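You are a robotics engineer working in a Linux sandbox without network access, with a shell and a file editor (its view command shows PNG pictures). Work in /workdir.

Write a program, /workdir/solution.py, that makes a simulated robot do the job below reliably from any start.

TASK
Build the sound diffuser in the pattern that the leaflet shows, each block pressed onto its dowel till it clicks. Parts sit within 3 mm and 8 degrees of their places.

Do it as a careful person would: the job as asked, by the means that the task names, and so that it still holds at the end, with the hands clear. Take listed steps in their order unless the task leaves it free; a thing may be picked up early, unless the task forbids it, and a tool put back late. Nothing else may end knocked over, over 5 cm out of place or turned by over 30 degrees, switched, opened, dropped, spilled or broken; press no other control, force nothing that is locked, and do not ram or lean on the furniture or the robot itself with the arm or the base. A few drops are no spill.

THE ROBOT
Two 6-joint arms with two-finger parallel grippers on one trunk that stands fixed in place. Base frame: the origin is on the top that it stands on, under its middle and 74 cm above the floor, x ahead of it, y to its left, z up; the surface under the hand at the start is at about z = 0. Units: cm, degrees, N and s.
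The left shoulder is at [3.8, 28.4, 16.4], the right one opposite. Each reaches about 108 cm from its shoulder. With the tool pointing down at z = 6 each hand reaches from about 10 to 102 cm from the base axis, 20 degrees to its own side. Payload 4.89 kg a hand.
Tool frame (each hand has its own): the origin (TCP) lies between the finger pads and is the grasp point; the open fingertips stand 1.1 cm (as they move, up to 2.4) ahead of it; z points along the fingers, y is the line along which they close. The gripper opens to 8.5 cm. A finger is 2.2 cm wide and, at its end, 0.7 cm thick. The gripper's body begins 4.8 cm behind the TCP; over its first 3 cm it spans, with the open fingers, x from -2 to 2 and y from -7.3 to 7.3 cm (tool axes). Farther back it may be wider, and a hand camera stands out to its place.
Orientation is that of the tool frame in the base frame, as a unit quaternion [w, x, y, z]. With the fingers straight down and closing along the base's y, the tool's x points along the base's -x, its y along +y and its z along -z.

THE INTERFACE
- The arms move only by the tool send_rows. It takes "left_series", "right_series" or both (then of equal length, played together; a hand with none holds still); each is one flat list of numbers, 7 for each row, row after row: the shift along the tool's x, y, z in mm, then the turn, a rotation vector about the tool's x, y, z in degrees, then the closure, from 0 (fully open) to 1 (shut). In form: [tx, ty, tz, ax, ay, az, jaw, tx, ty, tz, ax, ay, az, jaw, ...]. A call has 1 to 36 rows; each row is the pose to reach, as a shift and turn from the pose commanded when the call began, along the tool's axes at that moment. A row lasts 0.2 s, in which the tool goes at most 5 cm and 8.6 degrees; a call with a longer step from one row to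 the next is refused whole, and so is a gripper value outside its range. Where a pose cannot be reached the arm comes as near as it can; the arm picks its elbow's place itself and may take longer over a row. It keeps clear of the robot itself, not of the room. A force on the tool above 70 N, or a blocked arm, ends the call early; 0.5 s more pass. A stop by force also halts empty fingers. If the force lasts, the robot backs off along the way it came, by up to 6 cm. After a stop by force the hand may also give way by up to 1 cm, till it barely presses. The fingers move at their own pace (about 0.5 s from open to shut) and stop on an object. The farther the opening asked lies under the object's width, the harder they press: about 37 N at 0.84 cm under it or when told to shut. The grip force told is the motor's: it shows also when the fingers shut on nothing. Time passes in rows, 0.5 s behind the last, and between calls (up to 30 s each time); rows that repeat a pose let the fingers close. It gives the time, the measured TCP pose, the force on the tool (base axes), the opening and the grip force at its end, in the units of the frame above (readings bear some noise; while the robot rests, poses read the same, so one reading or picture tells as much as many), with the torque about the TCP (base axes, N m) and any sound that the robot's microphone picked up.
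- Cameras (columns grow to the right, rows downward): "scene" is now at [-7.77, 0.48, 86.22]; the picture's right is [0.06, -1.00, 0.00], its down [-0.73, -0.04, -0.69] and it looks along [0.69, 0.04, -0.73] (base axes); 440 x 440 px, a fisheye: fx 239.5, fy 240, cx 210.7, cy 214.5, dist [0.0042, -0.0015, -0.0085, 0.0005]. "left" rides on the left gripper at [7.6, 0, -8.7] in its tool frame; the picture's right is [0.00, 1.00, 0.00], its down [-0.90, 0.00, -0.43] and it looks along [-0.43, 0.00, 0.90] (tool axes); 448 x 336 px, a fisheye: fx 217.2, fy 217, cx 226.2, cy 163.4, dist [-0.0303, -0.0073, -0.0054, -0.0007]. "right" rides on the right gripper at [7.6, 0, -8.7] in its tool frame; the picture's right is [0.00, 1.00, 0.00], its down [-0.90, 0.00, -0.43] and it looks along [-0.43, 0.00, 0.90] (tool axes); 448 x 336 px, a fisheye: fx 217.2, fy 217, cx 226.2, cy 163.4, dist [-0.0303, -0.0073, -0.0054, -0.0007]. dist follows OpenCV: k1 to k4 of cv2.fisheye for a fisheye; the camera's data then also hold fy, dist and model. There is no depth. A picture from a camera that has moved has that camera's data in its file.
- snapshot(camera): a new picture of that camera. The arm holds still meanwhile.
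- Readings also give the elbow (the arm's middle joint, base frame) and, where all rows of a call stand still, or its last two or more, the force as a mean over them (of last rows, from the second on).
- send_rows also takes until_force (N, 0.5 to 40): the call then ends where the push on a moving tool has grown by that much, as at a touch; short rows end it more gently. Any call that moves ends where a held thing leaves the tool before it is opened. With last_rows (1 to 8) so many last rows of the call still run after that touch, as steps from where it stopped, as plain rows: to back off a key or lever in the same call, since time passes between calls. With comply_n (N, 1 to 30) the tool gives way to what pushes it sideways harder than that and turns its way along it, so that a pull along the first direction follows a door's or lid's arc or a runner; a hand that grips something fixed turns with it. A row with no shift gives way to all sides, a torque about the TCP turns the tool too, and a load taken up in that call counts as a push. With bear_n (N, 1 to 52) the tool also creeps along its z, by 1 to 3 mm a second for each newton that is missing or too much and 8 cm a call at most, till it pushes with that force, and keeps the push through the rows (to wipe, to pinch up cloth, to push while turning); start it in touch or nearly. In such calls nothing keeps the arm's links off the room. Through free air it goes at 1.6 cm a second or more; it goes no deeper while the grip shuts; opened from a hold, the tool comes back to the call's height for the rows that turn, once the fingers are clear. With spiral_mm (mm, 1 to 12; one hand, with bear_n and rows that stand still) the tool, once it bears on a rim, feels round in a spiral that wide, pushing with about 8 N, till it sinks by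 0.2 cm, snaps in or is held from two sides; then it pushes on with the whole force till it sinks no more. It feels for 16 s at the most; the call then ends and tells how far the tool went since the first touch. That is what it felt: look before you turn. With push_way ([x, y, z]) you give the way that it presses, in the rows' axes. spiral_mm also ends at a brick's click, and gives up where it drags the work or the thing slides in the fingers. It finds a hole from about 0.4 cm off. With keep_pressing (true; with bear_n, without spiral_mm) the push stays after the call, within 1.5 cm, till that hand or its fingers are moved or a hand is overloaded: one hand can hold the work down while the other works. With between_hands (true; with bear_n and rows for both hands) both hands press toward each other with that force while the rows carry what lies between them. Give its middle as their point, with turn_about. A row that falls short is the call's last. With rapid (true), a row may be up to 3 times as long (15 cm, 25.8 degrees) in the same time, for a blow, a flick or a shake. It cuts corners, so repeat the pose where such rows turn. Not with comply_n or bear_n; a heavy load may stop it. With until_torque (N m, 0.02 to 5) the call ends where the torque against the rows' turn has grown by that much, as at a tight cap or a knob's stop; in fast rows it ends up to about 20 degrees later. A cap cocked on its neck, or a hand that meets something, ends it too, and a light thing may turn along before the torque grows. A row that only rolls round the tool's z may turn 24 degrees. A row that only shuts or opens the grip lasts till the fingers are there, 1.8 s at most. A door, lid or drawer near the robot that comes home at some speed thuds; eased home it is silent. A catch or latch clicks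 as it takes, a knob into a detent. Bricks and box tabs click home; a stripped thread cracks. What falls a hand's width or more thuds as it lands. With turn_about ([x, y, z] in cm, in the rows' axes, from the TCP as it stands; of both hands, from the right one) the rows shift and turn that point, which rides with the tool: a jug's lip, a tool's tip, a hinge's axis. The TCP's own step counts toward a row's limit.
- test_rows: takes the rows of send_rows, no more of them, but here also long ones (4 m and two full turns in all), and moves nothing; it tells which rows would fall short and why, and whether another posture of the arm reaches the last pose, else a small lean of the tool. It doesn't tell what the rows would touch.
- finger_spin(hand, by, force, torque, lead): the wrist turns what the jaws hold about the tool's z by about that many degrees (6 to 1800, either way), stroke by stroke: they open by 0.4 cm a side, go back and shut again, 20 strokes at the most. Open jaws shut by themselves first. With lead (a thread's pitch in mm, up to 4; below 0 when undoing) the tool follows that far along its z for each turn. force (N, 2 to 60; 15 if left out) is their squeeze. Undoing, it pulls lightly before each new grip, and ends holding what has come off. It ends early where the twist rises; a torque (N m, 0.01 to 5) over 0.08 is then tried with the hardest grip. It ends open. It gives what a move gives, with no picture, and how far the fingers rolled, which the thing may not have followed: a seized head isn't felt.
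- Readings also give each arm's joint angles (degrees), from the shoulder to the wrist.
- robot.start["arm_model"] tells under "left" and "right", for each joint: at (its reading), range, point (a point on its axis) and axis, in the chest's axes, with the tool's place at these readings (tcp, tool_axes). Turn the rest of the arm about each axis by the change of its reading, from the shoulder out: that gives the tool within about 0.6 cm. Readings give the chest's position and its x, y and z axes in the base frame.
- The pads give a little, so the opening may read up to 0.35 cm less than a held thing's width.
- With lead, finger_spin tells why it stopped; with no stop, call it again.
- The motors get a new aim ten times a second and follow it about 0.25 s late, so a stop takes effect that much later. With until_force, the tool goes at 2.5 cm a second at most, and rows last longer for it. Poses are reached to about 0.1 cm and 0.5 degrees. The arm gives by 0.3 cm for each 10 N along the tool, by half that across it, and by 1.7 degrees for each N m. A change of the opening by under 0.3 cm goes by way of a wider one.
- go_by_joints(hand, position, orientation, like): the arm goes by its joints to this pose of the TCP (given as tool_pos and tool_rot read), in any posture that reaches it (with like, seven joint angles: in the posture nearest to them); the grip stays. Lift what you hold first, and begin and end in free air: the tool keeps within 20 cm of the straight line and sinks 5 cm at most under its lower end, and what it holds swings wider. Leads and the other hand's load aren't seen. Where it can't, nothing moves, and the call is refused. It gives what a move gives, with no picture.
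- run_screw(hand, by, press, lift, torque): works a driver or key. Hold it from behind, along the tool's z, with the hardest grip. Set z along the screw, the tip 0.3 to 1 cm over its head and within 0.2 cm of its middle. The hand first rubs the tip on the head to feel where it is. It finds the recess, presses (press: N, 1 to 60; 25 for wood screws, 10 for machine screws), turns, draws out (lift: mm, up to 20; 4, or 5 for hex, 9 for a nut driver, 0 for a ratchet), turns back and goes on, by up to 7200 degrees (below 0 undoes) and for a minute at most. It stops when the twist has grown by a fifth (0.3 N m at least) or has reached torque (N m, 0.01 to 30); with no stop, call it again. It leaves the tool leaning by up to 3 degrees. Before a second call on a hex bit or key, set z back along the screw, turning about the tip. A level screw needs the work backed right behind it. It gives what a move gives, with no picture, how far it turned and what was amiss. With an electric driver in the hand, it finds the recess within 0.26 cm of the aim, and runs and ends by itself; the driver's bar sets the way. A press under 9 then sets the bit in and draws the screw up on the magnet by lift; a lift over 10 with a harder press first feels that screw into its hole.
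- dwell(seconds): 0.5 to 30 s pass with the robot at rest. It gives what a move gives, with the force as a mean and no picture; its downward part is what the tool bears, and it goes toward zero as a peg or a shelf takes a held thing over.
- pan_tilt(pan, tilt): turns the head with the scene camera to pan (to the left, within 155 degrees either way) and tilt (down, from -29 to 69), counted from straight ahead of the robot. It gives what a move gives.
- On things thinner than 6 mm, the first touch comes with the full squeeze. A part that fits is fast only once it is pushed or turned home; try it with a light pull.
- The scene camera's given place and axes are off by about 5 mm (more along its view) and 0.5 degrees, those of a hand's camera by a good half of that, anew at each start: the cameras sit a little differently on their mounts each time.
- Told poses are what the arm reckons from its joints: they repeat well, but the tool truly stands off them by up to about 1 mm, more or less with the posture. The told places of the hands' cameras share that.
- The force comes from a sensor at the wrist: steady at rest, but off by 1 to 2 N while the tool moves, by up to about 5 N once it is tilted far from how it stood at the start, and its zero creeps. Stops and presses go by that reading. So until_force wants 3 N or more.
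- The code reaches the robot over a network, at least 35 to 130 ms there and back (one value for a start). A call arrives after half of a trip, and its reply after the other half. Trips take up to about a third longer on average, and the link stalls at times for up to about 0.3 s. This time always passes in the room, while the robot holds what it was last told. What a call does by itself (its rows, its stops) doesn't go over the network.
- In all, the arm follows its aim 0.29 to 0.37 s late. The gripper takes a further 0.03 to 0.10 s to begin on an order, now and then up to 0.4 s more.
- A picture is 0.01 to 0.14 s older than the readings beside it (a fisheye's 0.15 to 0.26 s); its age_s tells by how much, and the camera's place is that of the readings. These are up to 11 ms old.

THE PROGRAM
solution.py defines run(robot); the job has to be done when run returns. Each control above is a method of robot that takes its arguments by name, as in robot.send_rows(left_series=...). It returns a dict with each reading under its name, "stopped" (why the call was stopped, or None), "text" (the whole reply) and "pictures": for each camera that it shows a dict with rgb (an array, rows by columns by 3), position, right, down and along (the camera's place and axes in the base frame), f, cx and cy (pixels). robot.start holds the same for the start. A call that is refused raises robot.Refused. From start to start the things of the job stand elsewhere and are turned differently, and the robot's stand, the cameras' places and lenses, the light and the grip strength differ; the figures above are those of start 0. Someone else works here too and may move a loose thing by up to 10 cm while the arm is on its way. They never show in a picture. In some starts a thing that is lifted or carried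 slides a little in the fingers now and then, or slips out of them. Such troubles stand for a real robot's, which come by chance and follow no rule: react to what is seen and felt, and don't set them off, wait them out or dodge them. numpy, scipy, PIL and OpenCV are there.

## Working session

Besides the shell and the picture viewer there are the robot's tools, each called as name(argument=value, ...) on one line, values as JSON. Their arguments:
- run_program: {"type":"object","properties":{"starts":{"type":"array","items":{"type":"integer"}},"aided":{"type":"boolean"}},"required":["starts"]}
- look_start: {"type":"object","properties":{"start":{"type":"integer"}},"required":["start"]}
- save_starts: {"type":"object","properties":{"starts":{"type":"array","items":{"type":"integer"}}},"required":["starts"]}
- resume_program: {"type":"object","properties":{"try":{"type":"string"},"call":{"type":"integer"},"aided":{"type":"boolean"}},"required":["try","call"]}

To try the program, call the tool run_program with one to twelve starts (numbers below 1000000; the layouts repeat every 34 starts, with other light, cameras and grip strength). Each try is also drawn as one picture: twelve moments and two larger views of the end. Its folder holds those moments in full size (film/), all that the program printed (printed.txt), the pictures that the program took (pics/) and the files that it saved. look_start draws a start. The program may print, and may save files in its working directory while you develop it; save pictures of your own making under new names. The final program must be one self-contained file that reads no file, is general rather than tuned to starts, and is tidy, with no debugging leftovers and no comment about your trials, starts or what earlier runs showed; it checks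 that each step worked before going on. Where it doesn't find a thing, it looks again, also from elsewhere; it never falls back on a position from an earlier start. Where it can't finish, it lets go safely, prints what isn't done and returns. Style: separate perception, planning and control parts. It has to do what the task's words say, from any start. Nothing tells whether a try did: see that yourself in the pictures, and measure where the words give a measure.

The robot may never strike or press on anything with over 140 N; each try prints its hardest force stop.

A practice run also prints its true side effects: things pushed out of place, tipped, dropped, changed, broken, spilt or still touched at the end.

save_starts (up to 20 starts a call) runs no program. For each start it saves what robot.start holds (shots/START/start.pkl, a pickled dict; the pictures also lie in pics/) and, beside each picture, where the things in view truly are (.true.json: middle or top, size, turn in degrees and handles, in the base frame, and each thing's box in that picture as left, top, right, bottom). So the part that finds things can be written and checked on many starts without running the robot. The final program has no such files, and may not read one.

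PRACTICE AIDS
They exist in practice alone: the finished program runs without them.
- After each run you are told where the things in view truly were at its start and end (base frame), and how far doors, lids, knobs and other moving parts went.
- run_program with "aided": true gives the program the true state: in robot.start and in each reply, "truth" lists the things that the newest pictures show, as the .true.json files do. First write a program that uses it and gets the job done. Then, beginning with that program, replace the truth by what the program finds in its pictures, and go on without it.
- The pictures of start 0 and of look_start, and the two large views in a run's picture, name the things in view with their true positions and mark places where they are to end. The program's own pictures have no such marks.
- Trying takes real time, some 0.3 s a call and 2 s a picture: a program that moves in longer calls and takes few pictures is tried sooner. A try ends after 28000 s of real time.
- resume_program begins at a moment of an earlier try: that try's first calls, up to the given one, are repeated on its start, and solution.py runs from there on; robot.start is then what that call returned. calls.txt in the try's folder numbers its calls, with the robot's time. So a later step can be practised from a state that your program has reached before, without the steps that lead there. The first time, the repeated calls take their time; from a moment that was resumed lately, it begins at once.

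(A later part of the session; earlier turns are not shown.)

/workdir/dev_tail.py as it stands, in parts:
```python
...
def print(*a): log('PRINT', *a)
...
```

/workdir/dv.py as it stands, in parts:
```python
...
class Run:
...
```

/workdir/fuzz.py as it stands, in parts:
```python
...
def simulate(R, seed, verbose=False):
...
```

```bash
cd /workdir; cat parts/p7_task*
```

```text
# ======================================================================================
# The job: looking about
# ======================================================================================
SURVEY_SPOTS = ((58, 54), (40, 54), (22, 54), (22, 31), (40, 31), (58, 31), (44, 9), (22, 9))  # on the left half
HOLE_CONTRAST = 0.2
SURE_SUPPORT = 0.65


class Scout:
    """Decides where to look, and keeps the world model in step with the pictures."""

    def __init__(self, body, planner, world):
        self.body, self.planner, self.world = body, planner, world
        self.lost_near = []  # places from where blocks went missing, still to be looked at
        self.lost_at = []  # all such places
        self.unfound = 0  # blocks that the last thorough search didn't turn up

    def held(self):
        return [Block(hand.block.colour, hand.T @ inverse(hand.grasp)) for hand in self.body.hands.values() if hand.block]

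    def missing(self, colour):
        known = [block.colour for block in self.world.loose + self.held() if not block.unproven]
        return EACH - known.count(colour) - list(self.world.placed.values()).count(colour)

    def look_at(self, point, distance, count=1, **wishes):
        """Up to `count` pictures of a point, each from elsewhere."""
        views = []
        for _ in range(count + 2):
            move = self.planner.viewpoint(np.array(point, float), distance, unlike=views, **wishes)
            if not move:
                break
            try:
                go(self.body, self.planner, move)
            except Setback:
                continue
            views.append(self.body.look(move.side))
            if len(views) == count:
                break
        return views

    def sweep(self, distance=44):
        """Pictures of the whole desk."""
        views = []
        for (side, sign), (x, y) in itertools.product(SIDES.items(), SURVEY_SPOTS):
            views += (self.look_at((x, sign * y, 0), distance, sides=[side]) or self.look_at((x, sign * y, 0), distance)
                      or self.look_at((x, sign * y, TRAVEL_HEIGHT), distance - TRAVEL_HEIGHT))
        return views

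    def learn_hues(self, views):
        for lens in self.body.lenses.values():
            lens.learn_hue([view for view in views if view.lens is lens])

    def check_shoulders(self):
        """Finds the tall blocks that a shoulder could sweep away, before either arm turns."""
        body, planner = self.body, self.planner
        views = [body.view(camera, picture) for camera, picture in body.reading.get("pictures", {}).items()]
        for side, hand in body.hands.items():
            for q in planner.unfolding(side, body.joints(side)):
                body.set_joints(side, q)
            with contextlib.suppress(Setback):
                body.travel(side, [straight(hand.T, shifted(hand.T, max(0, 38 - hand.T[2, 3]) * Z))])
        for side, arm in body.arms.items():
            for shape in ((18, 58, 40, 90, 0), (-3, 82, 52, 90, 0), PARKED[0]):
                goal = arm.forward(np.array([(planner.joints(side)[0], *shape)]))[0]
                legs = planner.route(side, goal, beside=planner.body_spheres(other(side)))
                with contextlib.suppress(Setback):
                    body.travel(side, legs or [])
                if legs and shape is not PARKED[0]:
                    views.append(body.look(side))
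        body.turn_head(0, 62)
        views.append(body.look("scene"))
        self.learn_hues(views)
        for colour in ("blue", "black"):
            self.world.loose += search_blocks(views, self.world, colour, planner.fixtures(), ((3, 34), (-70, 70)))
        planner.hold_yaw = False

    def survey(self):
        """Finds all the things of the job and reads the leaflet."""
        world = self.world
        self.check_shoulders()
        for distance in (44, 50, 46):
            views = self.sweep(distance)
            self.learn_hues(views)
            world.desk, world.sheet = search_desk(views), search_sheet(views)
            frame = search_frame(views, world)
            if world.sheet is not None and frame.support > 0.2:
                break
        else:
            raise Stuck("the frame or the leaflet isn't to be seen")
        world.frame = frame.T
        views = self.calibrate(views)
        world.boards = search_boards(views, world)
        world.loose = []
        self.add_blocks(views)
        self.read_pattern(views)

    def calibrate(self, views):
        """Learns from pictures of the frame how the hand cameras sit; gives the pictures that still show it truly."""
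        world = self.world
        for _ in range(3):
            close = [view for side in SIDES for view in self.look_at(apply(world.frame, 2 * Z), 25, 3, sides=[side])]
            latest = search_frame(close[-2:] or views, world)
            moved = latest.support > 0.2 and gap(latest.T, world.frame)[0] > 1.5
            frame = None if moved else calibrate_lenses(views + close, world)
            if frame is not None:
                world.frame = frame @ flat_pose(0, 0, 0 if hanger_lead(views + close, frame, world.loose) > 0 else 180)
                return views + close
            views = self.sweep()
            world.frame = search_frame(views, world).T
        raise Stuck("the frame isn't to be seen well")

    def read_pattern(self, views):
        """Reads the leaflet till three pictures agree."""
        world = self.world
        chart, readings = apply(world.sheet, (*CHART_AT, 1.0)), []
        for distance in (30, 24, 36, None):
            readings += filter(None, (read_chart(view, world.sheet, world.loose) for view in views))
            likeliest_reading = max(readings, key=readings.count, default=None)
            if readings.count(likeliest_reading) >= (3 if distance else 1):
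                world.pattern = likeliest_reading
                return
            views = self.look_at(chart, distance, 2, way=world.sheet[:3, 2] + 0.3 * Z, spread=15) if distance else []
        raise Stuck("the leaflet's pattern can't be read")

    def add_blocks(self, views, near=None, radius=0.0):
        """Adds the missing blocks that these pictures show, all over the desk or near a point."""
        region = {} if near is None else {"region": [(middle - radius, middle + radius) for middle in near[:2]]}
        for colour in ("orange", "blue", "black", "cream"):
            if views and self.missing(colour) > 0:
                self.world.loose += search_blocks(views, self.world, colour, self.planner.fixtures(), **region)

    def examine_doubtful(self):
        """Takes a close look at blocks that the pictures leave in doubt, and drops those that are too many."""
        world = self.world
        for block in sorted(world.loose, key=lambda block: block.support):
            if not block.examined and (block.support < SURE_SUPPORT or self.missing(block.colour) < 0):
                views = self.look_at(block.centre, 26, 2, but=block)
                block.examined, block.unproven = True, block.support < SURE_SUPPORT
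                if views:
                    world.loose.remove(block)
                    region = [(middle - 10, middle + 10) for middle in block.centre[:2]]
                    for found in search_blocks(views, world, block.colour, self.planner.fixtures(), region):
                        found.examined, found.moves = True, block.moves
                        world.loose.append(found)
        for block in sorted(world.loose, key=lambda block: block.support):
            if self.missing(block.colour) < 0 and not block.unproven:
                world.loose.remove(block)

    def doubt_all(self):
        """Has the blocks that are due, and all that may be in their way, looked at anew."""
        due = [block for block in self.world.loose if block.colour == self.world.due()]
        for block in due + self.planner.hindrances(due):
            block.examined, block.support = False, 0.0
        self.unfound = 0

    def find_blocks(self):
        """Looks for the blocks that are missing: near where they were, all over the desk, then in its hidden corners."""
        def lacking():
            self.examine_doubtful()
            return sum(self.missing(colour) for colour in COLOURS)

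        views = []
        while self.lost_near:
            point = self.lost_near.pop() * (1, 1, 0) + 3 * Z
            if lacking() > self.unfound:
                views = self.look_at(point, 36, 3)
                self.confirm_frame(views)
                self.add_blocks(views, point, 24)
        world = self.world
        if lacking() > self.unfound or not any(block.colour == world.due() for block in world.loose):
            views += self.sweep(46)
            self.confirm_frame(views)
            world.boards = search_boards(views, world)
            self.add_blocks(views)
            spots = grid(np.arange(5, 76, 3), np.arange(world.desk[0] + 2, world.desk[1] - 2, 3), [2.5])
            spots = spots[np.min([box.distance(spots) for box in world.screens() + world.leaflet_boxes()], axis=0) > 1.5]
            for _ in range(14):
                if not lacking():
                    break
                seen = sum(view.sees(spots, world.screens()) * (30 / np.linalg.norm(spots - view.eye, axis=1)) ** 2 for view in views)
                spot = spots[np.argmin(seen)]
                spots = spots[np.linalg.norm(spots - spot, axis=1) > 9]
                close = self.look_at(spot, 32)
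                views += close
                self.add_blocks(close, spot, 20)
        self.unfound = lacking()

    def confirm_frame(self, views):
        """Finds the frame anew if the nearest of these pictures shows its place, but not the frame."""
        world = self.world
        for view in best_views(views, apply(world.frame, 3 * Z), [], 1):
            if view.sees(world.frame_boxes()[0].corners()).mean() > 0.7 and track_frame(view, world, self.held()) is None:
                self.find_frame()

    def find_frame(self):
        world = self.world
        middle = world.frame[:3, 3]
        views = self.look_at(middle + 4 * Z, 40, 2)
        fit = search_frame(views, world, *[(c - 16, c + 16) for c in middle[:2]])
        if fit.support < 0.5:
            fit = search_frame(self.sweep(46), world)
        if fit.support < 0.35:
            raise Setback("the frame isn't to be seen")
        world.frame = fit.T

    def lose(self, block):
        self.world.loose.remove(block)
        self.lost_near.append(block.centre)
        self.lost_at.append(block.centre)

    def keeps_turning_up(self, block):
        """Whether a block was missed at its place, and found there again, so often that one picture can't refute it."""
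        return sum(np.linalg.norm(block.centre - place) < 0.8 for place in self.lost_at) >= 2

    def review(self, view, but=None):
        """Forgets the blocks that a picture shows to be gone from their places."""
        for block in list(self.world.loose):
            screens = self.world.screens(block) + self.held()
            if block is not but and not self.keeps_turning_up(block) and seems_gone(view, block, screens):
                self.lose(block)

    def track_block(self, block, view):
        """Refines a block's pose and ends from a close picture."""
        world = self.world
        self.review(view, block)
        screens = world.screens(block)
        supports = screens + world.boards + world.frame_boxes()
        fit = refit_block([view], block.colour, block.T, screens, supports)
        unmoved = fit_block([view], block.colour, block.T, screens, (0.4, 0.3, 0.25), 0.7)
        if unmoved.support > fit.support and gap(unmoved.T, block.T)[0] < 0.3:
            fit = unmoved
        if fit.support > 0.5 and could_rest(Block(block.colour, fit.T), world, screens):
            joint = fit_block([view] + block.views[:3], block.colour, fit.T, screens, (0.4, 0.3, 0.25), 0.7)
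            agreed = joint.support > fit.support - 0.2 and gap(joint.T, fit.T)[0] < 0.5
            same_axis = fit.T[:3, 2] @ block.T[:3, 2] > 0.8
            block.T, block.views = (joint.T, [view] + block.views) if agreed else (fit.T, [view])
            block.T, block.ends_known, block.unproven = settled(block, world), block.ends_known and same_axis, False
        elif not (shows_edges(view, block, screens) or self.keeps_turning_up(block)):
            self.lose(block)
            raise Setback(f"the {block.colour} block isn't where it was")
        if not block.ends_known and block.T[2, 2] < -0.5:
            block.turn_ends()
        for end in (1, -1):
            contrast = hole_contrast(view, block, end, screens)
            if contrast is not None:
                if (contrast > HOLE_CONTRAST) == (end == 1):
                    block.turn_ends()
                block.ends_known = True
                break

    def seek_hole(self, block):
        """Looks at an end of a lying block, to see whether that is the one with the hole."""
        block.ends_sought = True
        middle = apply(self.world.frame, 0 * Z)
        for end in sorted((1, -1), key=lambda end: -end * block.T[:3, 2] @ (unit(middle - block.centre) + 3 * Z)):
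            normal = end * block.T[:3, 2]
            point = block.centre + (block.half[2] + 0.6) * normal
            if not block.ends_known and normal[2] > -0.25:
                for view in self.look_at(point, 19, way=normal + 0.85 * Z, spread=8, but=block):
                    self.track_block(block, view)

    def track_held(self, side, view):
        """Measures how the block sits in the fingers."""
        hand, tool = self.body.hands[side], self.body.measured(side)
        fit = fit_held(view, hand.block.colour, tool @ inverse(hand.grasp))
        if fit.support > 0.35:
            hand.grasp = inverse(fit.T) @ tool


# ======================================================================================
# The job: building
# ======================================================================================
MOST_STEPS = 220


class Builder:
    def __init__(self, robot):
        self.world, self.body = World(), Body(robot)
        self.planner = Planner(self.body.arms, self.body.hands, self.world)
        self.scout = Scout(self.body, self.planner, self.world)
        self.misses = 0  # of the held block at the dowel
        self.fresh_looks = 0  # at the whole desk, since a block last clicked home
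        self.loosened = 0  # blocks that popped off their catch, and couldn't be pressed home again

    def build(self):
        for _ in range(MOST_STEPS):
            try:
                side = self.busy_hand()
                if not self.world.pattern:
                    self.scout.survey()
                elif side:
                    self.deliver(side)
                elif self.body.pops:
                    self.press_again()
                elif self.world.due():
                    self.fetch()
                else:
                    return
            except Setback as setback:
                print("Trying again:", setback)
        raise Stuck("too many tries")

    def busy_hand(self):
        """The hand that holds a block, if any; one that has lost its block is opened."""
        for side, hand in self.body.hands.items():
            if hand.block and self.body.holds_block(side):
                return side
            if hand.block:
                print(f"The {hand.block.colour} block has slipped out of the {side} hand.")
                self.scout.lost_near.append(apply(hand.T @ inverse(hand.grasp), 0 * Z))
                hand.block = None
                self.body.travel(side, [straight(hand.T, shifted(hand.T, max(0, 20 - hand.T[2, 3]) * Z))])
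                self.body.grip(side, FULL_OPENING)
        return None

    def is_ready(self, move):
        distance, angle = gap(self.body.hands[move.side].T, move.ready)
        return distance < 3.5 and angle < 12

    def fetch(self):
        """Goes to the next block, looks at it and takes it."""
        scout, planner = self.scout, self.planner
        scout.find_blocks()
        move = planner.next_pick()
        if not move:
            self.fresh_looks += 1
            if self.fresh_looks > 2:
                raise Stuck(f"no {self.world.due()} block can be found or reached")
            scout.doubt_all()
            planner.failures.clear()
            return
        block = move.block
        if block.turns_left() == 1 and not (block.ends_known or block.ends_sought):
            scout.seek_hole(block)
            return
        go(self.body, planner, move)
        scout.track_block(block, self.body.look(move.side))
        if not scout.lost_near:
            move = planner.next_pick()
            if move and move.block is block and self.is_ready(move):
                (self.take if move.slide is None else self.drag)(move)

    def drag(self, move):
        """Slides a block along under the shut fingertips, and has it looked at anew."""
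        body, side, block = self.body, move.side, move.block
        self.planner.drags += 1
        go(body, self.planner, move)
        body.grip(side, 0)
        if not body.feel(side, [shifted(move.goal, Z)], 6) and body.feel(side, [shifted(move.goal, -1.5 * Z)], 4, 0.25):
            body.wipe(side, move.slide)
            block.T, block.views = shifted(block.T, move.slide / 2), []
        else:
            self.planner.failures.append((side, move.goal))
        block.examined, block.support = False, 0.0
        body.relax(side)
        self.withdraw(side, backed(body.hands[side].T, 7))

    def take(self, move):
        body, planner, side, block = self.body, self.planner, move.side, move.block
        hand = body.hands[side]
        go(body, planner, move)
        body.grip(side, move.opening)
        arrived = not body.feel(side, [move.goal], 6) and gap(body.measured(side), move.goal)[0] < 0.5
        if arrived:
            body.grip(side, 0)
        if not body.holds_block(side):
            planner.failures.append((side, move.goal))
            body.grip(side, min(FULL_OPENING, max(move.opening, body.width(side) + 0.8)))
            self.withdraw(side, move.ready)
            self.scout.lose(block)
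            raise Setback(f"the {block.colour} block wasn't grasped")
        self.world.loose.remove(block)
        hand.block, hand.grasp, self.misses = block, squared(inverse(block.T) @ move.goal), 0
        cell = self.cell_under(block)
        if cell and self.holds_fast(side):
            self.leave_on(side, cell)
            return
        body.travel(side, [move.lift], 2.5)
        self.scout.track_held(side, body.look(side))

    def withdraw(self, side, to):
        """Draws the empty hand back, and opens it."""
        self.body.travel(side, [straight(self.body.hands[side].T, to)], 2.5)
        self.body.grip(side, FULL_OPENING)

    def cell_under(self, block):
        """The free cell of its own colour on which a block sits home, if any."""
        return next((cell for cell in self.world.free_cells(block.colour) if block.turns_left() == 0
                     and gap(self.world.frame @ seat(cell, block.colour), block.T)[0] < 0.4), None)

    def holds_fast(self, side):
        """Tries the held block with a light pull."""
        body = self.body
        body.relax(side)
        seated = body.hands[side].T
        fast = body.feel(side, [shifted(seated, 0.9 * Z)], 4.5, 0.15) and body.holds_block(side)
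        if fast:
            body.follow(side, [[seated]], 0.3)
        return fast

    def deliver(self, side):
        """Takes the held block to its dowel, or else to a free spot."""
        body, planner, scout, world = self.body, self.planner, self.scout, self.world
        hand = body.hands[side]
        move = hand.block.colour == world.due() and self.misses < 4 and planner.seating(side)
        if not move:
            self.set_down(side)
            return
        go(body, planner, move)
        view = body.look(side)
        scout.track_held(side, view)
        scout.review(view)
        frame = track_frame(view, world, scout.held())
        if frame is None:
            planner.failures.append((side, move.goal))
            scout.find_frame()
            raise Setback("the frame wasn't where it had been")
        world.frame = frame
        move = planner.seating(side)
        if move and self.is_ready(move):
            self.press_on(move)

    def press_on(self, move):
        """Lowers the held block between its neighbours, and presses it onto the dowel till it clicks."""
        body, side = self.body, move.side
        hand = body.hands[side]

        def height():
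            return body.measured(side)[2, 3] - move.goal[2, 3]

        path = self.planner.descent(move)
        over = shifted(path[0], (move.ready[2, 3] - path[0][2, 3]) * Z)
        body.clicked = False
        body.travel(side, [straight(hand.T, over)], 1.5)
        if not body.feel(side, path, 6, 0.35):
            body.feel(side, [shifted(move.goal, -0.7 * Z)], 12, 0.15)
        before = np.inf if self.misses else 2.5  # one that stands on a neighbour is first looked at again
        while not body.clicked and body.holds_block(side) and 0.5 < height() < before - 0.5:
            before = height()
            body.search_hole(side)
        if not body.clicked and body.holds_block(side) and height() < 0.5:
            body.feel(side, [shifted(hand.T, -0.9 * Z)], 18, 0.15)
        if body.holds_block(side) and (body.clicked or (height() < 0.5 and self.holds_fast(side))):
            self.leave_on(side, move.cell)
            return
        self.misses += 1
        if self.misses > 1:
            self.planner.failures.append((side, move.goal))
        body.travel(side, [straight(hand.T, shifted(hand.T, (move.ready[2, 3] - hand.T[2, 3]) * Z))], 1.0)
        if body.holds_block(side):
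            raise Setback("the block didn't click home")

    def leave_on(self, side, cell):
        """Lets go of a block that has clicked home; if it pops off its catch meanwhile, it is pressed on anew."""
        body, hand = self.body, self.body.hands[side]
        self.world.placed[cell], hand.block = hand.block.colour, None
        self.fresh_looks = self.planner.drags = 0
        for tries_left in (2, 1, 0):
            earlier = len(body.pops)
            body.relax(side)
            body.grip(side, RELEASE_OPENING)
            if len(body.pops) == earlier or not tries_left:
                break
            print(f"The block at {cell} has popped off its catch.")
            body.grip(side, 0)
            body.feel(side, [shifted(hand.T, -0.9 * Z)], 18, 0.15)
            if body.clicked:
                body.pops.pop()
        self.withdraw(side, shifted(hand.T, max(5, TRAVEL_HEIGHT + 2.5 - hand.T[2, 3]) * Z))

    def press_again(self):
        """Presses on the blocks round the place where one popped off its catch, till it clicks again."""
        body, planner = self.body, self.planner
        place, body.clicked = body.pops[0], False
        for box in sorted(self.world.placed_boxes(), key=lambda box: box.distance(place)):
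            move = not body.clicked and planner.pressing(box)
            if move:
                go(body, planner, move)
                body.grip(move.side, 0)
                if not body.feel(move.side, [move.goal], 6):
                    body.feel(move.side, [shifted(move.goal, -1.5 * Z)], 14, 0.15)
                body.relax(move.side)
                self.withdraw(move.side, move.ready)
        del body.pops[0]
        self.loosened += not body.clicked

    def set_down(self, side):
        """Puts the held block down on a free spot, and lets go of it once the desk bears it."""
        body, planner, scout = self.body, self.planner, self.scout
        hand = body.hands[side]
        for looked in (False, True):
            move = planner.set_down(side)
            if not move:
                self.let_go(side)
                raise Setback("there was no way to a free spot")
            go(body, planner, move)
            if not looked:
                view = body.look(side)
                scout.track_held(side, view)
                scout.review(view)
        borne = body.feel(side, [shifted(move.goal, -1.6 * Z)], 4, 0.25)
        if not body.holds_block(side):
            return
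        if not borne or body.measured(side)[2, 3] > move.goal[2, 3] + 1.5:
            planner.failures.append((side, move.goal))
            body.travel(side, [straight(hand.T, move.ready)], 1.5)
            raise Setback("the spot isn't as it looked")
        block, hand.block = hand.block, None
        block.T, block.views, block.moves = hand.T @ inverse(hand.grasp), [], block.moves + 1
        block.T = settled(block, self.world)
        self.world.loose.append(block)
        body.relax(side)
        body.grip(side, 7.0)
        self.withdraw(side, backed(hand.T, 9))

    def let_go(self, side):
        """Lowers the held block where it is, till something bears it, and lets go of it."""
        body, hand = self.body, self.body.hands[side]
        body.feel(side, [shifted(hand.T, -hand.T[2, 3] * Z)], 4)
        self.planner.failures += [(side, hand.T)] * 2
        self.scout.lost_near.append(hand.T[:3, 3])
        hand.block = None
        body.relax(side)
        body.grip(side, RELEASE_OPENING)
        self.withdraw(side, shifted(hand.T, TRAVEL_HEIGHT * Z))

    def finish(self):
        """Lets go of what is still held, takes the hands away, and tells what isn't done."""
        for attempt in range(6):
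            try:
                side = self.busy_hand()
                if side:
                    (self.set_down if attempt < 3 else self.let_go)(side)
                    continue
                for side in SIDES:
                    legs = self.planner.parking(side)
                    if legs and not self.planner.is_parked(side):
                        self.body.travel(side, legs)
                break
            except Setback as trouble:
                print("While clearing the hands:", trouble)
        bare = [cell for cell in CELLS if cell not in self.world.placed]
        loosened = self.loosened + len(self.body.pops)
        if bare:
            print(f"Not done: the dowels at (row, column) {bare} have no block.")
        if loosened:
            print(f"Not done: {loosened} of the blocks popped off the catch, and weren't heard to click home again.")
        if not bare and not loosened:
            print("All twelve blocks have clicked home.")


def run(robot):
    builder = Builder(robot)
    try:
        builder.build()
    except (Setback, Stuck) as reason:
        print("Stopping:", reason)
    builder.finish()
```

```bash
cd /workdir; for i in $(seq 1 56); do [ -f /tmp/bash_jobs.1000/9783c1b04baa/rc ] && break; sleep 10; done; cat /tmp/bash_jobs.1000/9783c1b04baa/rc; tail -n +23 /tmp/bash_jobs.1000/9783c1b04baa/stdout
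```

```text
0
True 037_start167 15 black [ 32. -41.   3.] t87 edge9 desk-54 tltrtr cpu3
False 037_start169 14 cream [16. 46.  2.] t0 edge0 desk-64  cpu9
035_start163 0 CRASH avel
    arrived = self.follow(side, legs, stride)
  File "/workdir/fuzz.py", line 11, in follow
    def follow(s, side, legs, stride=4.6, **o): s.hands[side].T = legs[-1][-1]; return True
                                                                  ~~~~^^^^
IndexError: list index out of range

035_start163 1 CRASH avel
    arrived = self.follow(side, legs, stride)
  File "/workdir/fuzz.py", line 11, in follow
    def follow(s, side, legs, stride=4.6, **o): s.hands[side].T = legs[-1][-1]; return True
                                                                  ~~~~^^^^
IndexError: list index out of range

100 of 102 mean takes 16.5 cpu 14.0

real	12m57.782s
user	25m5.888s
sys	0m11.284s
```

```bash
cd /workdir; cat parts/p6_control*
```

```text
# ======================================================================================
# Control
# ======================================================================================
class Setback(Exception):
    """A step didn't work out; the job looks again and plans anew."""


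class Stuck(Exception):
    """The job can't go on."""


def paced(start, leg, stride):
    """One pose for each row along a leg: at most `stride` cm or its like in degrees, and eased at both ends."""
    path = [start, *leg]
    lengths = np.cumsum([0] + [max(d, a / 1.65, 1e-6) for d, a in map(gap, path, path[1:])])
    if lengths[-1] < 1e-3:
        return []
    pace = np.ones(int(np.ceil(lengths[-1] / stride)) + 1)
    pace[[0, -1]] = 0.5
    marks = np.cumsum(pace) / pace.sum() * lengths[-1]
    after = np.minimum(np.searchsorted(lengths, marks), len(path) - 1)
    return [blend(path[i - 1], path[i], (mark - lengths[i - 1]) / (lengths[i] - lengths[i - 1])) for mark, i in zip(marks, after)]


class Body:
    """Moves the arms and takes the pictures."""

    def __init__(self, robot):
        self.robot, self.reading = robot, robot.start
        self.arms = {side: Arm(side, robot.start) for side in SIDES}
        self.hands = {side: Hand(self.measured(side)) for side in SIDES}
        self.lenses = {camera: Lens() for camera in (*SIDES, "scene")}
        self.jaws = dict.fromkeys(SIDES, 0.0)
        self.clicked = False  # whether the last that was heard of a catch is that it took
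        self.pops = []  # where the hand was when a catch was heard to let go

    def measured(self, side):
        w, x, y, z = self.reading[side + "_tool_rot"]
        return pose(Rotation.from_quat([x, y, z, w]).as_matrix(), self.reading[side + "_tool_pos"])

    def joints(self, side):
        """The angles of the six joints that move."""
        return np.delete(self.reading[side + "_joint angles"], 2)

    def width(self, side):
        return self.reading[side + "_grip_width"]

    def holds_block(self, side):
        return self.jaws[side] == 1 and abs(self.width(side) - WIDTH) < 0.4

    def send(self, side, poses, **options):
        """One call of rows; tells whether it ran to its end."""
        hand = self.hands[side]
        rows = []
        for T in poses:
            step = inverse(hand.T) @ T
            rows += [*(10 * step[:3, 3]), *rotvec(step[:3, :3]), self.jaws[side]]
        try:
            self.reading = self.robot.send_rows(**{side + "_series": [float(value) for value in rows]}, **options)
        except self.robot.Refused as refusal:
            raise Setback(f"a move was refused: {refusal}")
        self.listen(side)
        stopped = self.reading["stopped"]
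        hand.T = self.measured(side) if stopped or "bear_n" in options else poses[-1]
        return not stopped

    def listen(self, side):
        for sound in re.findall("snap|pop", str(self.reading.get("heard"))):
            self.clicked = sound == "snap"
            if not self.clicked:
                self.pops.append(self.measured(side)[:3, 3])

    def follow(self, side, legs, stride=4.6, **options):
        """Runs along legs of poses; tells whether the hand got to their end."""
        poses = [self.hands[side].T]
        for leg in legs:
            poses += paced(poses[-1], leg, stride)
        poses = poses[1:] + poses[-1:]
        while poses:
            count = 1
            while count < min(36, len(poses)) and gap(self.hands[side].T, poses[count])[1] < 100:
                count += 1
            if not self.send(side, poses[:count], **options):
                return False
            poses = poses[count:]
        return True

    def travel(self, side, legs, stride=4.6):
        """Runs along legs through free air."""
        arrived = self.follow(side, legs, stride)
        hand = self.hands[side]
        distance, angle = gap(self.measured(side), hand.T)
        if distance > 0.15 or angle > 0.8:
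            hand.T = self.measured(side)
        if not arrived or distance > 1.5 or angle > 5:
            raise Setback(f"the {side} hand didn't arrive: {self.reading['stopped']}")

    def set_joints(self, side, q):
        """Goes by the joints to these angles."""
        T = self.arms[side].forward(np.array([q]))[0]
        try:
            self.reading = self.robot.go_by_joints(hand=side, position=T[:3, 3].tolist(), like=np.insert(q, 2, 0).tolist(),
                                                   orientation=np.roll(Rotation.from_matrix(T[:3, :3]).as_quat(), 1).tolist())
        except self.robot.Refused as refusal:
            raise Setback(f"a move was refused: {refusal}")
        self.hands[side].T = self.measured(side)
        if np.abs(self.joints(side) - q).max() > 20:
            raise Setback(f"the {side} arm didn't take its posture")

    def feel(self, side, poses, force, stride=0.5):
        """Runs slowly along poses; tells whether the hand met that force on the way."""
        return not self.follow(side, [poses], stride, until_force=force)

    def bear_down(self, side, poses, force, **options):
        down = [float(value) for value in -Z @ self.hands[side].T[:3, :3]]
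        self.send(side, poses, bear_n=force, push_way=down, **options)

    def search_hole(self, side):
        """Feels round for the dowel with the held block, and presses it on."""
        self.bear_down(side, [self.hands[side].T] * 5, 12, spiral_mm=4)

    def wipe(self, side, slide):
        """Slides the hand on the level, with a light push down."""
        T = self.hands[side].T
        self.bear_down(side, [T] * 4 + paced(T, [shifted(T, slide)], 0.55), 6)

    def relax(self, side):
        """Takes the push off the hand, which stays where it is."""
        self.send(side, [self.measured(side)] * 2)

    def grip(self, side, opening):
        self.jaws[side] = 1 - opening / FULL_OPENING
        self.send(side, [self.hands[side].T])
        self.hands[side].opening = WIDTH if self.holds_block(side) else max(opening, self.width(side))

    def turn_head(self, pan, tilt_down):
        self.reading = self.robot.pan_tilt(pan=pan, tilt=tilt_down)

    def view(self, camera, picture):
        spheres = [MAST, BRACKET_SPHERES]
        for side, arm in self.arms.items():
            spheres += [arm.foot, arm.spheres(self.measured(side), self.width(side), bulk=(1, 0, 0, 0))[0]]
        return View(picture, self.lenses[camera], np.concatenate(spheres))

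    def look(self, camera):
        return self.view(camera, self.robot.snapshot(camera=camera)["pictures"][camera])


def make_way(body, planner, move):
    """Parks the other arm where it leaves room for all of a move; tells whether it does so then."""
    idle, needed = other(move.side), planner.swept(move)
    in_the_way = sphere_gap(planner.body_spheres(idle), needed) < ARM_GAP
    if in_the_way or not planner.is_parked(idle):
        legs = planner.parking(idle, needed)
        if legs:
            body.travel(idle, legs)
    return sphere_gap(planner.body_spheres(idle), needed) >= ARM_GAP


def untangle(body, planner, side):
    """Parks an arm that the other one may have boxed in, and then that one."""
    legs = planner.parking(side, alone=True)
    if legs and make_way(body, planner, Move(side, legs)):
        body.travel(side, legs)
    body.travel(other(side), planner.parking(other(side)) or [])


def go(body, planner, move):
    """Runs the route of a move, once the other arm has made way."""
    is_free = make_way(body, planner, move)
    try:
        if not is_free:
            untangle(body, planner, other(move.side))
            raise Setback(f"the {other(move.side)} arm can't make way")
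        body.travel(move.side, move.legs)
    except Setback:
        planner.failures.append((move.side, move.ready if move.goal is None else move.goal))
        raise
```

```bash
cd /workdir; cat > t50.py <<'E'
from fuzz import *
R = Run('035_start163')
try:
    print(simulate(R, 0, True)[1])
except Exception:
    traceback.print_exc()
E
python3 t50.py 2>&1 | tail -50
```

```text
Traceback (most recent call last):
  File "/workdir/t50.py", line 4, in <module>
    print(simulate(R, 0, True)[1])
          ~~~~~~~~^^^^^^^^^^^^
  File "/workdir/fuzz.py", line 70, in simulate
    try: B.build()
         ~~~~~~~^^
  File "/workdir/core.py", line 2185, in build
    self.deliver(side)
    ~~~~~~~~~~~~^^^^^^
  File "/workdir/core.py", line 2300, in deliver
    self.set_down(side)
    ~~~~~~~~~~~~~^^^^^^
  File "/workdir/core.py", line 2389, in set_down
    go(body, planner, move)
    ~~^^^^^^^^^^^^^^^^^^^^^
  File "/workdir/core.py", line 1886, in go
    untangle(body, planner, other(move.side))
    ~~~~~~~~^^^^^^^^^^^^^^^^^^^^^^^^^^^^^^^^^
  File "/workdir/core.py", line 1878, in untangle
    body.travel(other(side), planner.parking(other(side)) or [])
    ~~~~~~~~~~~^^^^^^^^^^^^^^^^^^^^^^^^^^^^^^^^^^^^^^^^^^^^^^^^^
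  File "/workdir/core.py", line 1803, in travel
    arrived = self.follow(side, legs, stride)
  File "/workdir/fuzz.py", line 11, in follow
    def follow(s, side, legs, stride=4.6, **o): s.hands[side].T = legs[-1][-1]; return True
                                                                  ~~~~^^^^
IndexError: list index out of range
take left cream [30.31 17.36  2.6 ] 0 0
take left cream [28.22 42.9   2.08] 0 23
take left cream [46.05 -3.12  1.5 ] 0 0
take left orange [52.49 36.6   3.85] 0 0
take right orange [ 50.13 -16.12   2.75] 0 0
take right orange [ 55.77 -51.68   2.25] 1 32
take right orange [ 51.   -53.5    2.75] 0 0
take right blue [ 34.25 -45.77   5.1 ] 0 0
take left blue [40.24 38.06  5.1 ] 0 0
take left blue [48.3  20.38  5.1 ] 0 0
take right black [ 43.22 -25.92   6.35] 0 0
take right black [ 23.59 -42.37   6.35] 0 15
take right black [13.72 30.63  2.25] 1 32
```

```bash
cd /workdir; sed -i 's/def follow(s, side, legs, stride=4.6, \*\*o): s.hands\[side\].T = legs\[-1\]\[-1\]; return True/def follow(s, side, legs, stride=4.6, **o): s.hands[side].T = legs[-1][-1] if legs else s.hands[side].T; return True/' fuzz.py; cat > t50.py <<'E'
from fuzz import *
R = Run('035_start163')
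for s in (0, 1):
    try:
        print(simulate(R, s, True)[1])
    except Exception:
        traceback.print_exc()
E
python3 t50.py 2>&1 | tail -70; cat runs/035_start163/printed.txt | tail -20; ls runs/035_start163
```

```text
Still running in the background as job /tmp/bash_jobs.1000/ecda8d672383 (pid 16785).
```

```bash
cd /workdir; cat parts/p5_planning* | head -n 330
```

```text
# ======================================================================================
# Planning
# ======================================================================================
TRAVEL_HEIGHT = 15.0  # fingers and loads travel above the tallest block
TRAVEL_MARGIN = 2.0
GRASP_MARGIN = 0.25
SELF_MARGIN = 0.6  # the robot keeps about this far from itself
ARM_GAP = 1.5  # between one arm and the way of the other
MOST_TILT = 62.0  # of the tool from straight down
RELEASE_OPENING = 5.6
MOST_MOVES = 3  # of a block that is only set aside
MOST_DRAGS = 6
RESTING = (np.eye(3), turn(Y, 90), turn(Y, -90), turn(Y, 180))  # standing, lying either way, on its head
PARKED = ((-5, 60, 55, 90, 0), (-10, 35, 25, 90, 0))  # joints 2 to 6
RAISED = (10, 30, 40, 90, 0)  # the wrist is high up, and well off the axis of the first joint
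UPRIGHT = (-10, 25, 15, 90, 0)  # slim enough to turn past the mast
DETOURS = ((0, 85, 85, 90), (-30, 90, 60, 90))  # joints 2 to 5: clear of the arm's own foot, and clear of the mast
NO_SPHERES = np.zeros((0, 4))


def other(side):
    return next(name for name in SIDES if name != side)


def tilt(R):
    """Degrees by which the fingers lean from straight down."""
    return angle_between(R[:3, 2], -Z)


def backed(T, by):
    return shifted(T, -by * T[:3, 2])


def lowest_tip(R):
    """The lowest point of the shut fingertips in the tool frame, when the tool is turned by R."""
    return np.array([*(-np.sign(np.round(R[2, :2], 1)) * (1.1, 0.6)), tip_lead(0)])


def top_of(block):
    """The middle of the face that points up most."""
    upright = np.abs(block.T[2, :3]).argmax()
    return block.centre + block.half[upright] * np.sign(block.T[2, upright]) * block.T[:3, upright]


def squared(grasp):
    """A grasp once the shut fingers have set the block square between them, with its y along the way they close."""
    grasp = flat_pose(0, 0, 90 - 90 * round(heading(grasp[:3, 1]) / 90)) @ grasp
    return pose(turn_onto(grasp[:3, 1], Y) @ grasp[:3, :3], grasp[:3, 3] * (1, 0, 1))


def load_spheres(colour, grasp, radius=0.0):
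    """Spheres along the edges of a held block, in the tool frame."""
    points = apply(inverse(grasp), block_outline(colour, 1.5).points)
    return np.column_stack([points, np.full(len(points), radius)])


@functools.lru_cache(maxsize=None)
def grasps(colour):
    """(cost, tool pose in the block's axes) for each way to hold a block, with the fingers closing along its y."""
    block, found = Box(np.eye(4), block_size(colour)), []
    for pitch in (0, 180, *(sign * a for a in (15, 32, 45, 58, 75, 90, 105, 122, 135, 148, 165) for sign in (1, -1))):
        R = turn(Y, pitch) @ DOWN
        side, _, end = np.sign(np.round(-R[:, 2], 3))
        endwise = abs(R[2, 2]) > 0.9
        holds = ((0, 1.8, 0), (0.3, 0.95, 0)) if endwise else ((0, 2.3, 0), (0.2, 1.5, 0), (0.2, 2.3, 0.7), (0.4, 1.5, 0.7))
        for cost, inset, aside in holds + (((0.5, 0.85, 0), (0.6, 0.85, 0.7)) if colour == "cream" else ()):
            pinch = np.array([side * aside, 0, end * max(block.half[2] - inset, 0)])
            grasp = backed(pose(R, pinch), tip_lead(WIDTH) - 1.0)
            palm = moved_spheres(grasp, gripper_spheres(WIDTH)[1])
            if (block.distance(palm[:, :3]) - palm[:, 3]).min() > 0.15 and not any(np.allclose(grasp, g) for _, g in found):
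                found.append((cost, grasp))
    return found


def clears_floor(block, R, grasp):
    """Whether the gripper's body and camera stay above the desk when the block rests on it turned by R."""
    spheres = moved_spheres(pose(R, np.abs(R[2]) @ block.half * Z) @ grasp, gripper_spheres(WIDTH)[1])
    return (spheres[:, 2] - spheres[:, 3]).min() > 0.2 + GRASP_MARGIN


def onward_grasp(colour, R):
    """A plain grasp for taking a block on towards its dowel, when it rests turned by R."""
    options = [flat_pose(0, 0, spin) @ grasp for _, grasp in grasps(colour) for spin in (0, 180)]
    return min((grasp for grasp in options if tilt(R @ grasp[:3, :3]) < 46), key=lambda grasp: tilt(grasp) - R[2] @ grasp[:3, 0])


@dataclass
class Move:
    """A route to a pose in free air, from where the hand looks and then goes on to its goal."""
    side: str
    legs: list
    goal: np.ndarray = None
    opening: float = None
    block: Block = None
    lift: list = None  # poses that take the block up
    cell: tuple = None
    slide: np.ndarray = None  # by how much the block is dragged, where it can't be grasped

    @property
    def ready(self):
        return self.legs[-1][-1]


class Planner:
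    def __init__(self, arms, hands, world):
        self.arms, self.hands, self.world = arms, hands, world
        self.failures = []  # (side, tool pose) that didn't work out
        self.hold_yaw = True  # till it is known what stands near the shoulders
        self.wanted = NO_SPHERES  # the room for which blocks are being moved aside
        self.drags = 0  # since a block last clicked home

    # ---- collisions

    def joints(self, side):
        return self.arms[side].inverse(self.hands[side].T)[0][0]

    def body_spheres(self, side):
        return self.arms[side].spheres(self.hands[side].T, self.hands[side].opening)[0]

    def fixtures(self, bulk=0.0):
        return np.concatenate([grown(MAST, bulk / 2)] + [grown(arm.foot, bulk) for arm in self.arms.values()])

    def load(self, side):
        hand = self.hands[side]
        return load_spheres(hand.block.colour, hand.grasp) if hand.block else NO_SPHERES

    def free_yaws(self, side):
        """The span through which the first joint turns without sweeping a block away with the shoulder housing."""
        yaws = np.arange(-170.0, 171)
        now = self.joints(side)[0]
        if self.hold_yaw:
            return now - 1, now + 1
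        ball, room = self.arms[side].shoulder_ball(yaws), np.full(len(yaws), 9.0)
        for box in self.world.loose + self.world.placed_boxes():
            room = np.minimum(room, box.distance(ball) - SHOULDER_RADIUS)
        blocked = yaws[(room < min(0.4, np.interp(now, yaws, room) - 0.05)) & (np.abs(yaws - now) > 0.5)]
        return blocked[blocked < now].max(initial=yaws[0]), blocked[blocked > now].min(initial=yaws[-1])

    def clearance(self, side, poses, opening, load=NO_SPHERES, margin=0.0, but=None, beside=NO_SPHERES):
        """For each tool pose, the room that is left beyond the margin; below 0 it collides or is out of reach."""
        poses = np.reshape(poses, (-1, 4, 4))
        arm = self.arms[side]
        q, spare = arm.inverse(poses)
        low, high = self.free_yaws(side)
        result = np.full(len(poses), -9.0)
        reached = (spare > 1.5) & (q[:, 0] > low) & (q[:, 0] < high)
        if not reached.any():
            return result
        housing, upper, fore, wrist = arm.links(q[reached])
        pads, rest = gripper_spheres(round(opening, 1))
        hand = moved_spheres(poses[reached], grown(np.concatenate([pads, grown(rest, 0.2), load]), margin))
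        links = grown(np.concatenate([upper[:, 1:], fore, wrist], 1), 0.3)
        moving = np.concatenate([hand, links], 1)
        room = np.minimum((hand[..., 2] - hand[..., 3]).min(1), 3.0)
        index, spheres = np.repeat(np.arange(len(moving)), moving.shape[1]), moving.reshape(-1, 4)
        for box in [block for block in self.world.loose if block is not but] + self.world.standing_boxes():
            reach = np.abs(box.T[:3, :3]) @ box.half + 3
            near = np.flatnonzero(spheres[:, 2] - spheres[:, 3] < box.centre[2] + reach[2])
            near = near[(np.abs(spheres[near, :2] - box.centre[:2]) < reach[:2] + spheres[near, 3:]).all(1)]
            np.minimum.at(room, index[near], box.distance(spheres[near, :3]) - spheres[near, 3])
        bare = moved_spheres(poses[reached], np.concatenate([pads, rest]))
        ends = np.concatenate([bare, wrist, moved_spheres(poses[reached], load)], 1)
        outer = np.concatenate([ends, fore], 1)
        gaps = [sphere_gap(outer, self.fixtures(FOOT_BULK)), sphere_gap(ends, np.concatenate([housing, upper[:, :7]], 1)),
                sphere_gap(bare, fore) + 0.5, sphere_gap(upper, MAST) + 3.5]
        if len(beside):
            gaps.append(sphere_gap(np.concatenate([outer, upper, housing], 1), beside))
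        result[reached] = np.minimum(room, np.min(gaps, axis=0) - SELF_MARGIN)
        return result

    def effort(self, side, poses):
        """Cost of taking a hand to each pose: far joint travel, joints near their limits, reaching across or back, past failures."""
        poses = np.reshape(poses, (-1, 4, 4))
        q, spare = self.arms[side].inverse(poses)
        cost = (np.abs(q - self.joints(side)).max(1) / 250 + 0.04 * np.maximum(20 - spare, 0)
                + 0.03 * np.maximum(-SIDES[side] * poses[:, 1, 3], 0) + 0.1 * np.maximum(q[:, 0] - 75, 0))
        return cost + 0.8 * self.failed(poses, [side])

    def failed(self, poses, sides=SIDES):
        """How often a pose like each of these didn't work out."""
        count = np.zeros(len(poses))
        for side, T in self.failures:
            alike = (poses[:, :3, :3] * T[:3, :3]).sum((1, 2)) > 2.75
            count += alike & (np.linalg.norm(poses[:, :3, 3] - T[:3, 3], axis=1) < 3) & (side in sides)
        return count

    # ---- routes

    def swing(self, side, A, B):
        """Poses on the way from A to B by the joints, with an even climb."""
        arm = self.arms[side]
        start, end = arm.inverse([A, B])[0]
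        share = np.linspace(0, 1, 2 + int(max(np.abs(end - start).max() / 6, np.abs(end - start)[:3].max() / 2)))[1:]
        poses = arm.forward(start + share[:, None] * (end - start))
        poses[:, 2, 3] = A[2, 3] + share * (B[2, 3] - A[2, 3])
        poses[-1] = B
        return poses

    def ways_out(self, side, T):
        """Ways in which a hand may rise: straight up, back along the fingers, away from its shoulder or towards it."""
        away = unit((T[:3, 3] - self.arms[side].base) * (1, 1, 0))
        return [way for way in unit([Z, Z - T[:3, 2], -T[:3, 2], Z + 0.4 * away, Z + away, Z - away]) if way[2] > 0.3]

    def route(self, side, goal, beside=NO_SPHERES):
        """Legs that take a hand up, across and down to a pose; None if there are none."""
        hand, arm, load = self.hands[side], self.arms[side], self.load(side)
        carried = np.concatenate([*gripper_spheres(round(hand.opening, 1)), load])

        def room(poses):
            return self.clearance(side, poses, hand.opening, load, TRAVEL_MARGIN, beside=beside).min()

        def raised(poses, height):
            poses = np.array(poses)
            spheres = moved_spheres(poses, carried)
            poses[..., 2, 3] += np.maximum(height - (spheres[..., 2] - spheres[..., 3]).min(-1), 0)
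            return poses

        def above(T, height, least):
            tops = [shifted(T, (raised(T, height) - T)[2, 3] * way / way[2]) for way in self.ways_out(side, T)]
            return next((top for top in tops if room(straight(T, top)) >= least), None)

        present = room(hand.T)
        distance, angle = gap(hand.T, goal)
        if distance < 5 and angle < 20 and room(straight(hand.T, goal)) >= min(0.0, present - 0.05):
            return [straight(hand.T, goal)]
        ways = [(height, detour) for detour in (None, *DETOURS) for height in (TRAVEL_HEIGHT, 22, 30, 36)]
        for give, (height, detour) in itertools.product((0.05, 0.5) if present < 0.5 else (0.05,), ways):
            tightest = min(0.0, present - give)
            stops = [above(hand.T, height, tightest), above(goal, height, 0.0)]
            if any(stop is None for stop in stops):
                continue
            if detour:
                stops[1:1] = arm.forward(np.array([(yaw, *detour, roll) for yaw, *_, roll in arm.inverse(stops)[0]]))
            legs = [list(raised(self.swing(side, A, B), height)) for A, B in zip(stops, stops[1:])]
            rooms = self.clearance(side, np.concatenate(legs), hand.opening, load, TRAVEL_MARGIN, beside=beside)
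            if rooms[2:].min(initial=rooms[-1]) >= 0 and rooms.min() >= tightest:
                return [straight(hand.T, stops[0]), *legs, straight(stops[-1], goal)]
        return None

    def free_pose(self, side, poses, opening, load=NO_SPHERES):
        """The first of the poses that has the room needed for travel."""
        room = self.clearance(side, poses, opening, load, TRAVEL_MARGIN)
        return poses[int(np.argmax(room > 0.05))] if room.max() > 0.05 else None

    def unfolding(self, side, q):
        """Joint angles that take an arm which is stretched out or bent another way up, round and to its rest."""
        planned, spare = self.arms[side].inverse(self.hands[side].T)
        if np.abs(planned[0] - q).max() < 10 and spare[0] > 15 and q[0] < 60:
            return []
        stops = [q]
        if q[4] < 20:  # the wrist has to flip over
            stops += [(q[0], *RAISED[:2], *q[3:]), (q[0], *RAISED)]
        if q[0] >= 60:  # the shoulder housing passes behind the foot on the way round
            stops += [(q[0], *UPRIGHT), (25, *UPRIGHT)]
        stops = np.array([*stops, (stops[-1][0], *PARKED[0])])
        return [step for a, b in zip(stops, stops[1:]) for step in np.linspace(a, b, 1 + int(np.ceil(np.abs(b - a).max() / 40)))[1:]]

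    def is_parked(self, side):
        yaw, *rest = self.joints(side)
        return yaw < 20 and any(np.abs(np.subtract(rest, shape)).max() < 3 for shape in PARKED)

    def parking(self, side, needed=NO_SPHERES, alone=False):
        """A route to a raised rest that keeps off the spheres which the other arm needs; or as if there were no other arm."""
        arm = self.arms[side]
        yaws = [self.joints(side)[0], *np.arange(-75.0, 91, 15)]
        options = sorted((abs(yaw + 15) / 50 + k, (yaw, *shape)) for yaw in yaws for k, shape in enumerate(PARKED))
        poses = arm.forward(np.array([q for _, q in options]))
        for T in poses[self.clearance(side, poses, self.hands[side].opening, margin=TRAVEL_MARGIN) > 0]:
            if not len(needed) or sphere_gap(arm.spheres(T, FULL_OPENING)[0], needed) > ARM_GAP + 1:
                legs = self.route(side, T, beside=NO_SPHERES if alone else self.body_spheres(other(side)))
                if legs:
                    return legs
        return None

    def swept(self, move):
        """Spheres that the arm fills in a move."""
        poses = np.concatenate(move.legs + ([] if move.goal is None else [straight(move.ready, move.goal)]))
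        poses = np.concatenate([poses[::3], [move.ready], poses[-1:]])
        load = moved_spheres(poses, self.load(move.side))
        return np.concatenate([self.arms[move.side].spheres(poses, FULL_OPENING), load], 1).reshape(-1, 4)

    # ---- where to look from

    def viewpoint(self, point, distance, way=Z, spread=20, sides=SIDES, unlike=(), but=None):
        """A move to where a hand's camera sees a point, if it can be from the given way and unlike the given views."""
        onto = turn_onto(Z, way)
        ways = [(0, unit(way))] + [(0.45 * k, onto @ turn(axis, k * spread) @ Z) for k in (1, 2) for axis in compass(8)]
        screens = [box for box in self.world.screens(but) if box.distance(point) > 0]
        costs, poses = [], []
        for cost, out in ways:
            eye = point + distance * out
            hidden = any(box.hides(eye, point + 0.5 * CORNERS, 0.3).any() for box in screens)
            if angle_between(out, Z) < 60 and not hidden:
                for roll in range(0, 360, 45):
                    R = turn_onto(Z, out) @ turn(Z, roll) @ DOWN @ turn(Y, 15)
                    costs.append(cost + sum(1.2 * max(0, 1 - angle_between(view.eye - point, out) / 35)
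                                            + 0.8 * max(0, 1 - angle_between(view.axes[0], R[:, 1]) / 110) for view in unlike))
                    poses.append(pose(R, eye - R @ CAMERA_AT))
        trials = [(cost + 0.3 * self.is_parked(side), side, T) for side in sides if poses and not self.hands[other(side)].block
                  for cost, T, room in zip(costs + self.effort(side, poses), poses, self.clearance(
                      side, poses, self.hands[side].opening, self.load(side), TRAVEL_MARGIN)) if room > 0]
        tries = 0
        for _, side, T in sorted(trials, key=lambda trial: trial[0]):
            arm = self.arms[side]
            own = np.concatenate([part[0] for part in arm.links(arm.inverse(T)[0], bulk=(1, 0))] + [self.fixtures()])
            if sphere_gap(bead(apply(T, CAMERA_AT), point, 1.0, 2.0)[:-1], own) > 0:
                legs, tries = self.route(side, T), tries + 1
                if legs or tries == 8:
                    return legs and Move(side, legs)
        return None

    # ---- picking

    def pick(self, block, purpose, tight=False):
        """A move to take a block: to "seat" it, to "turn" it a quarter nearer to upright, or to "shift" it."""
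        margin, most_tilt = (0.0, MOST_TILT + 8) if tight else (GRASP_MARGIN, MOST_TILT)
        trials = []
        for side in SIDES:
            options = []
            for cost, grasp in grasps(block.colour):
                tools = [block.T @ flat_pose(0, 0, spin) @ grasp for spin in (0, 90, 180, 270)]
                tools = [T for T in tools if tilt(T) <= most_tilt]
                later = self.later_cost(side, block, grasp, purpose) if tools else None
                if later is not None:
                    options += [(cost + later + (tilt(T) / 60) ** 2, T) for T in tools]
            if not options:
                continue
            costs, tools = (np.array(column) for column in zip(*options))
            costs += self.effort(side, tools)
            shut = self.clearance(side, tools, WIDTH, but=block)
```

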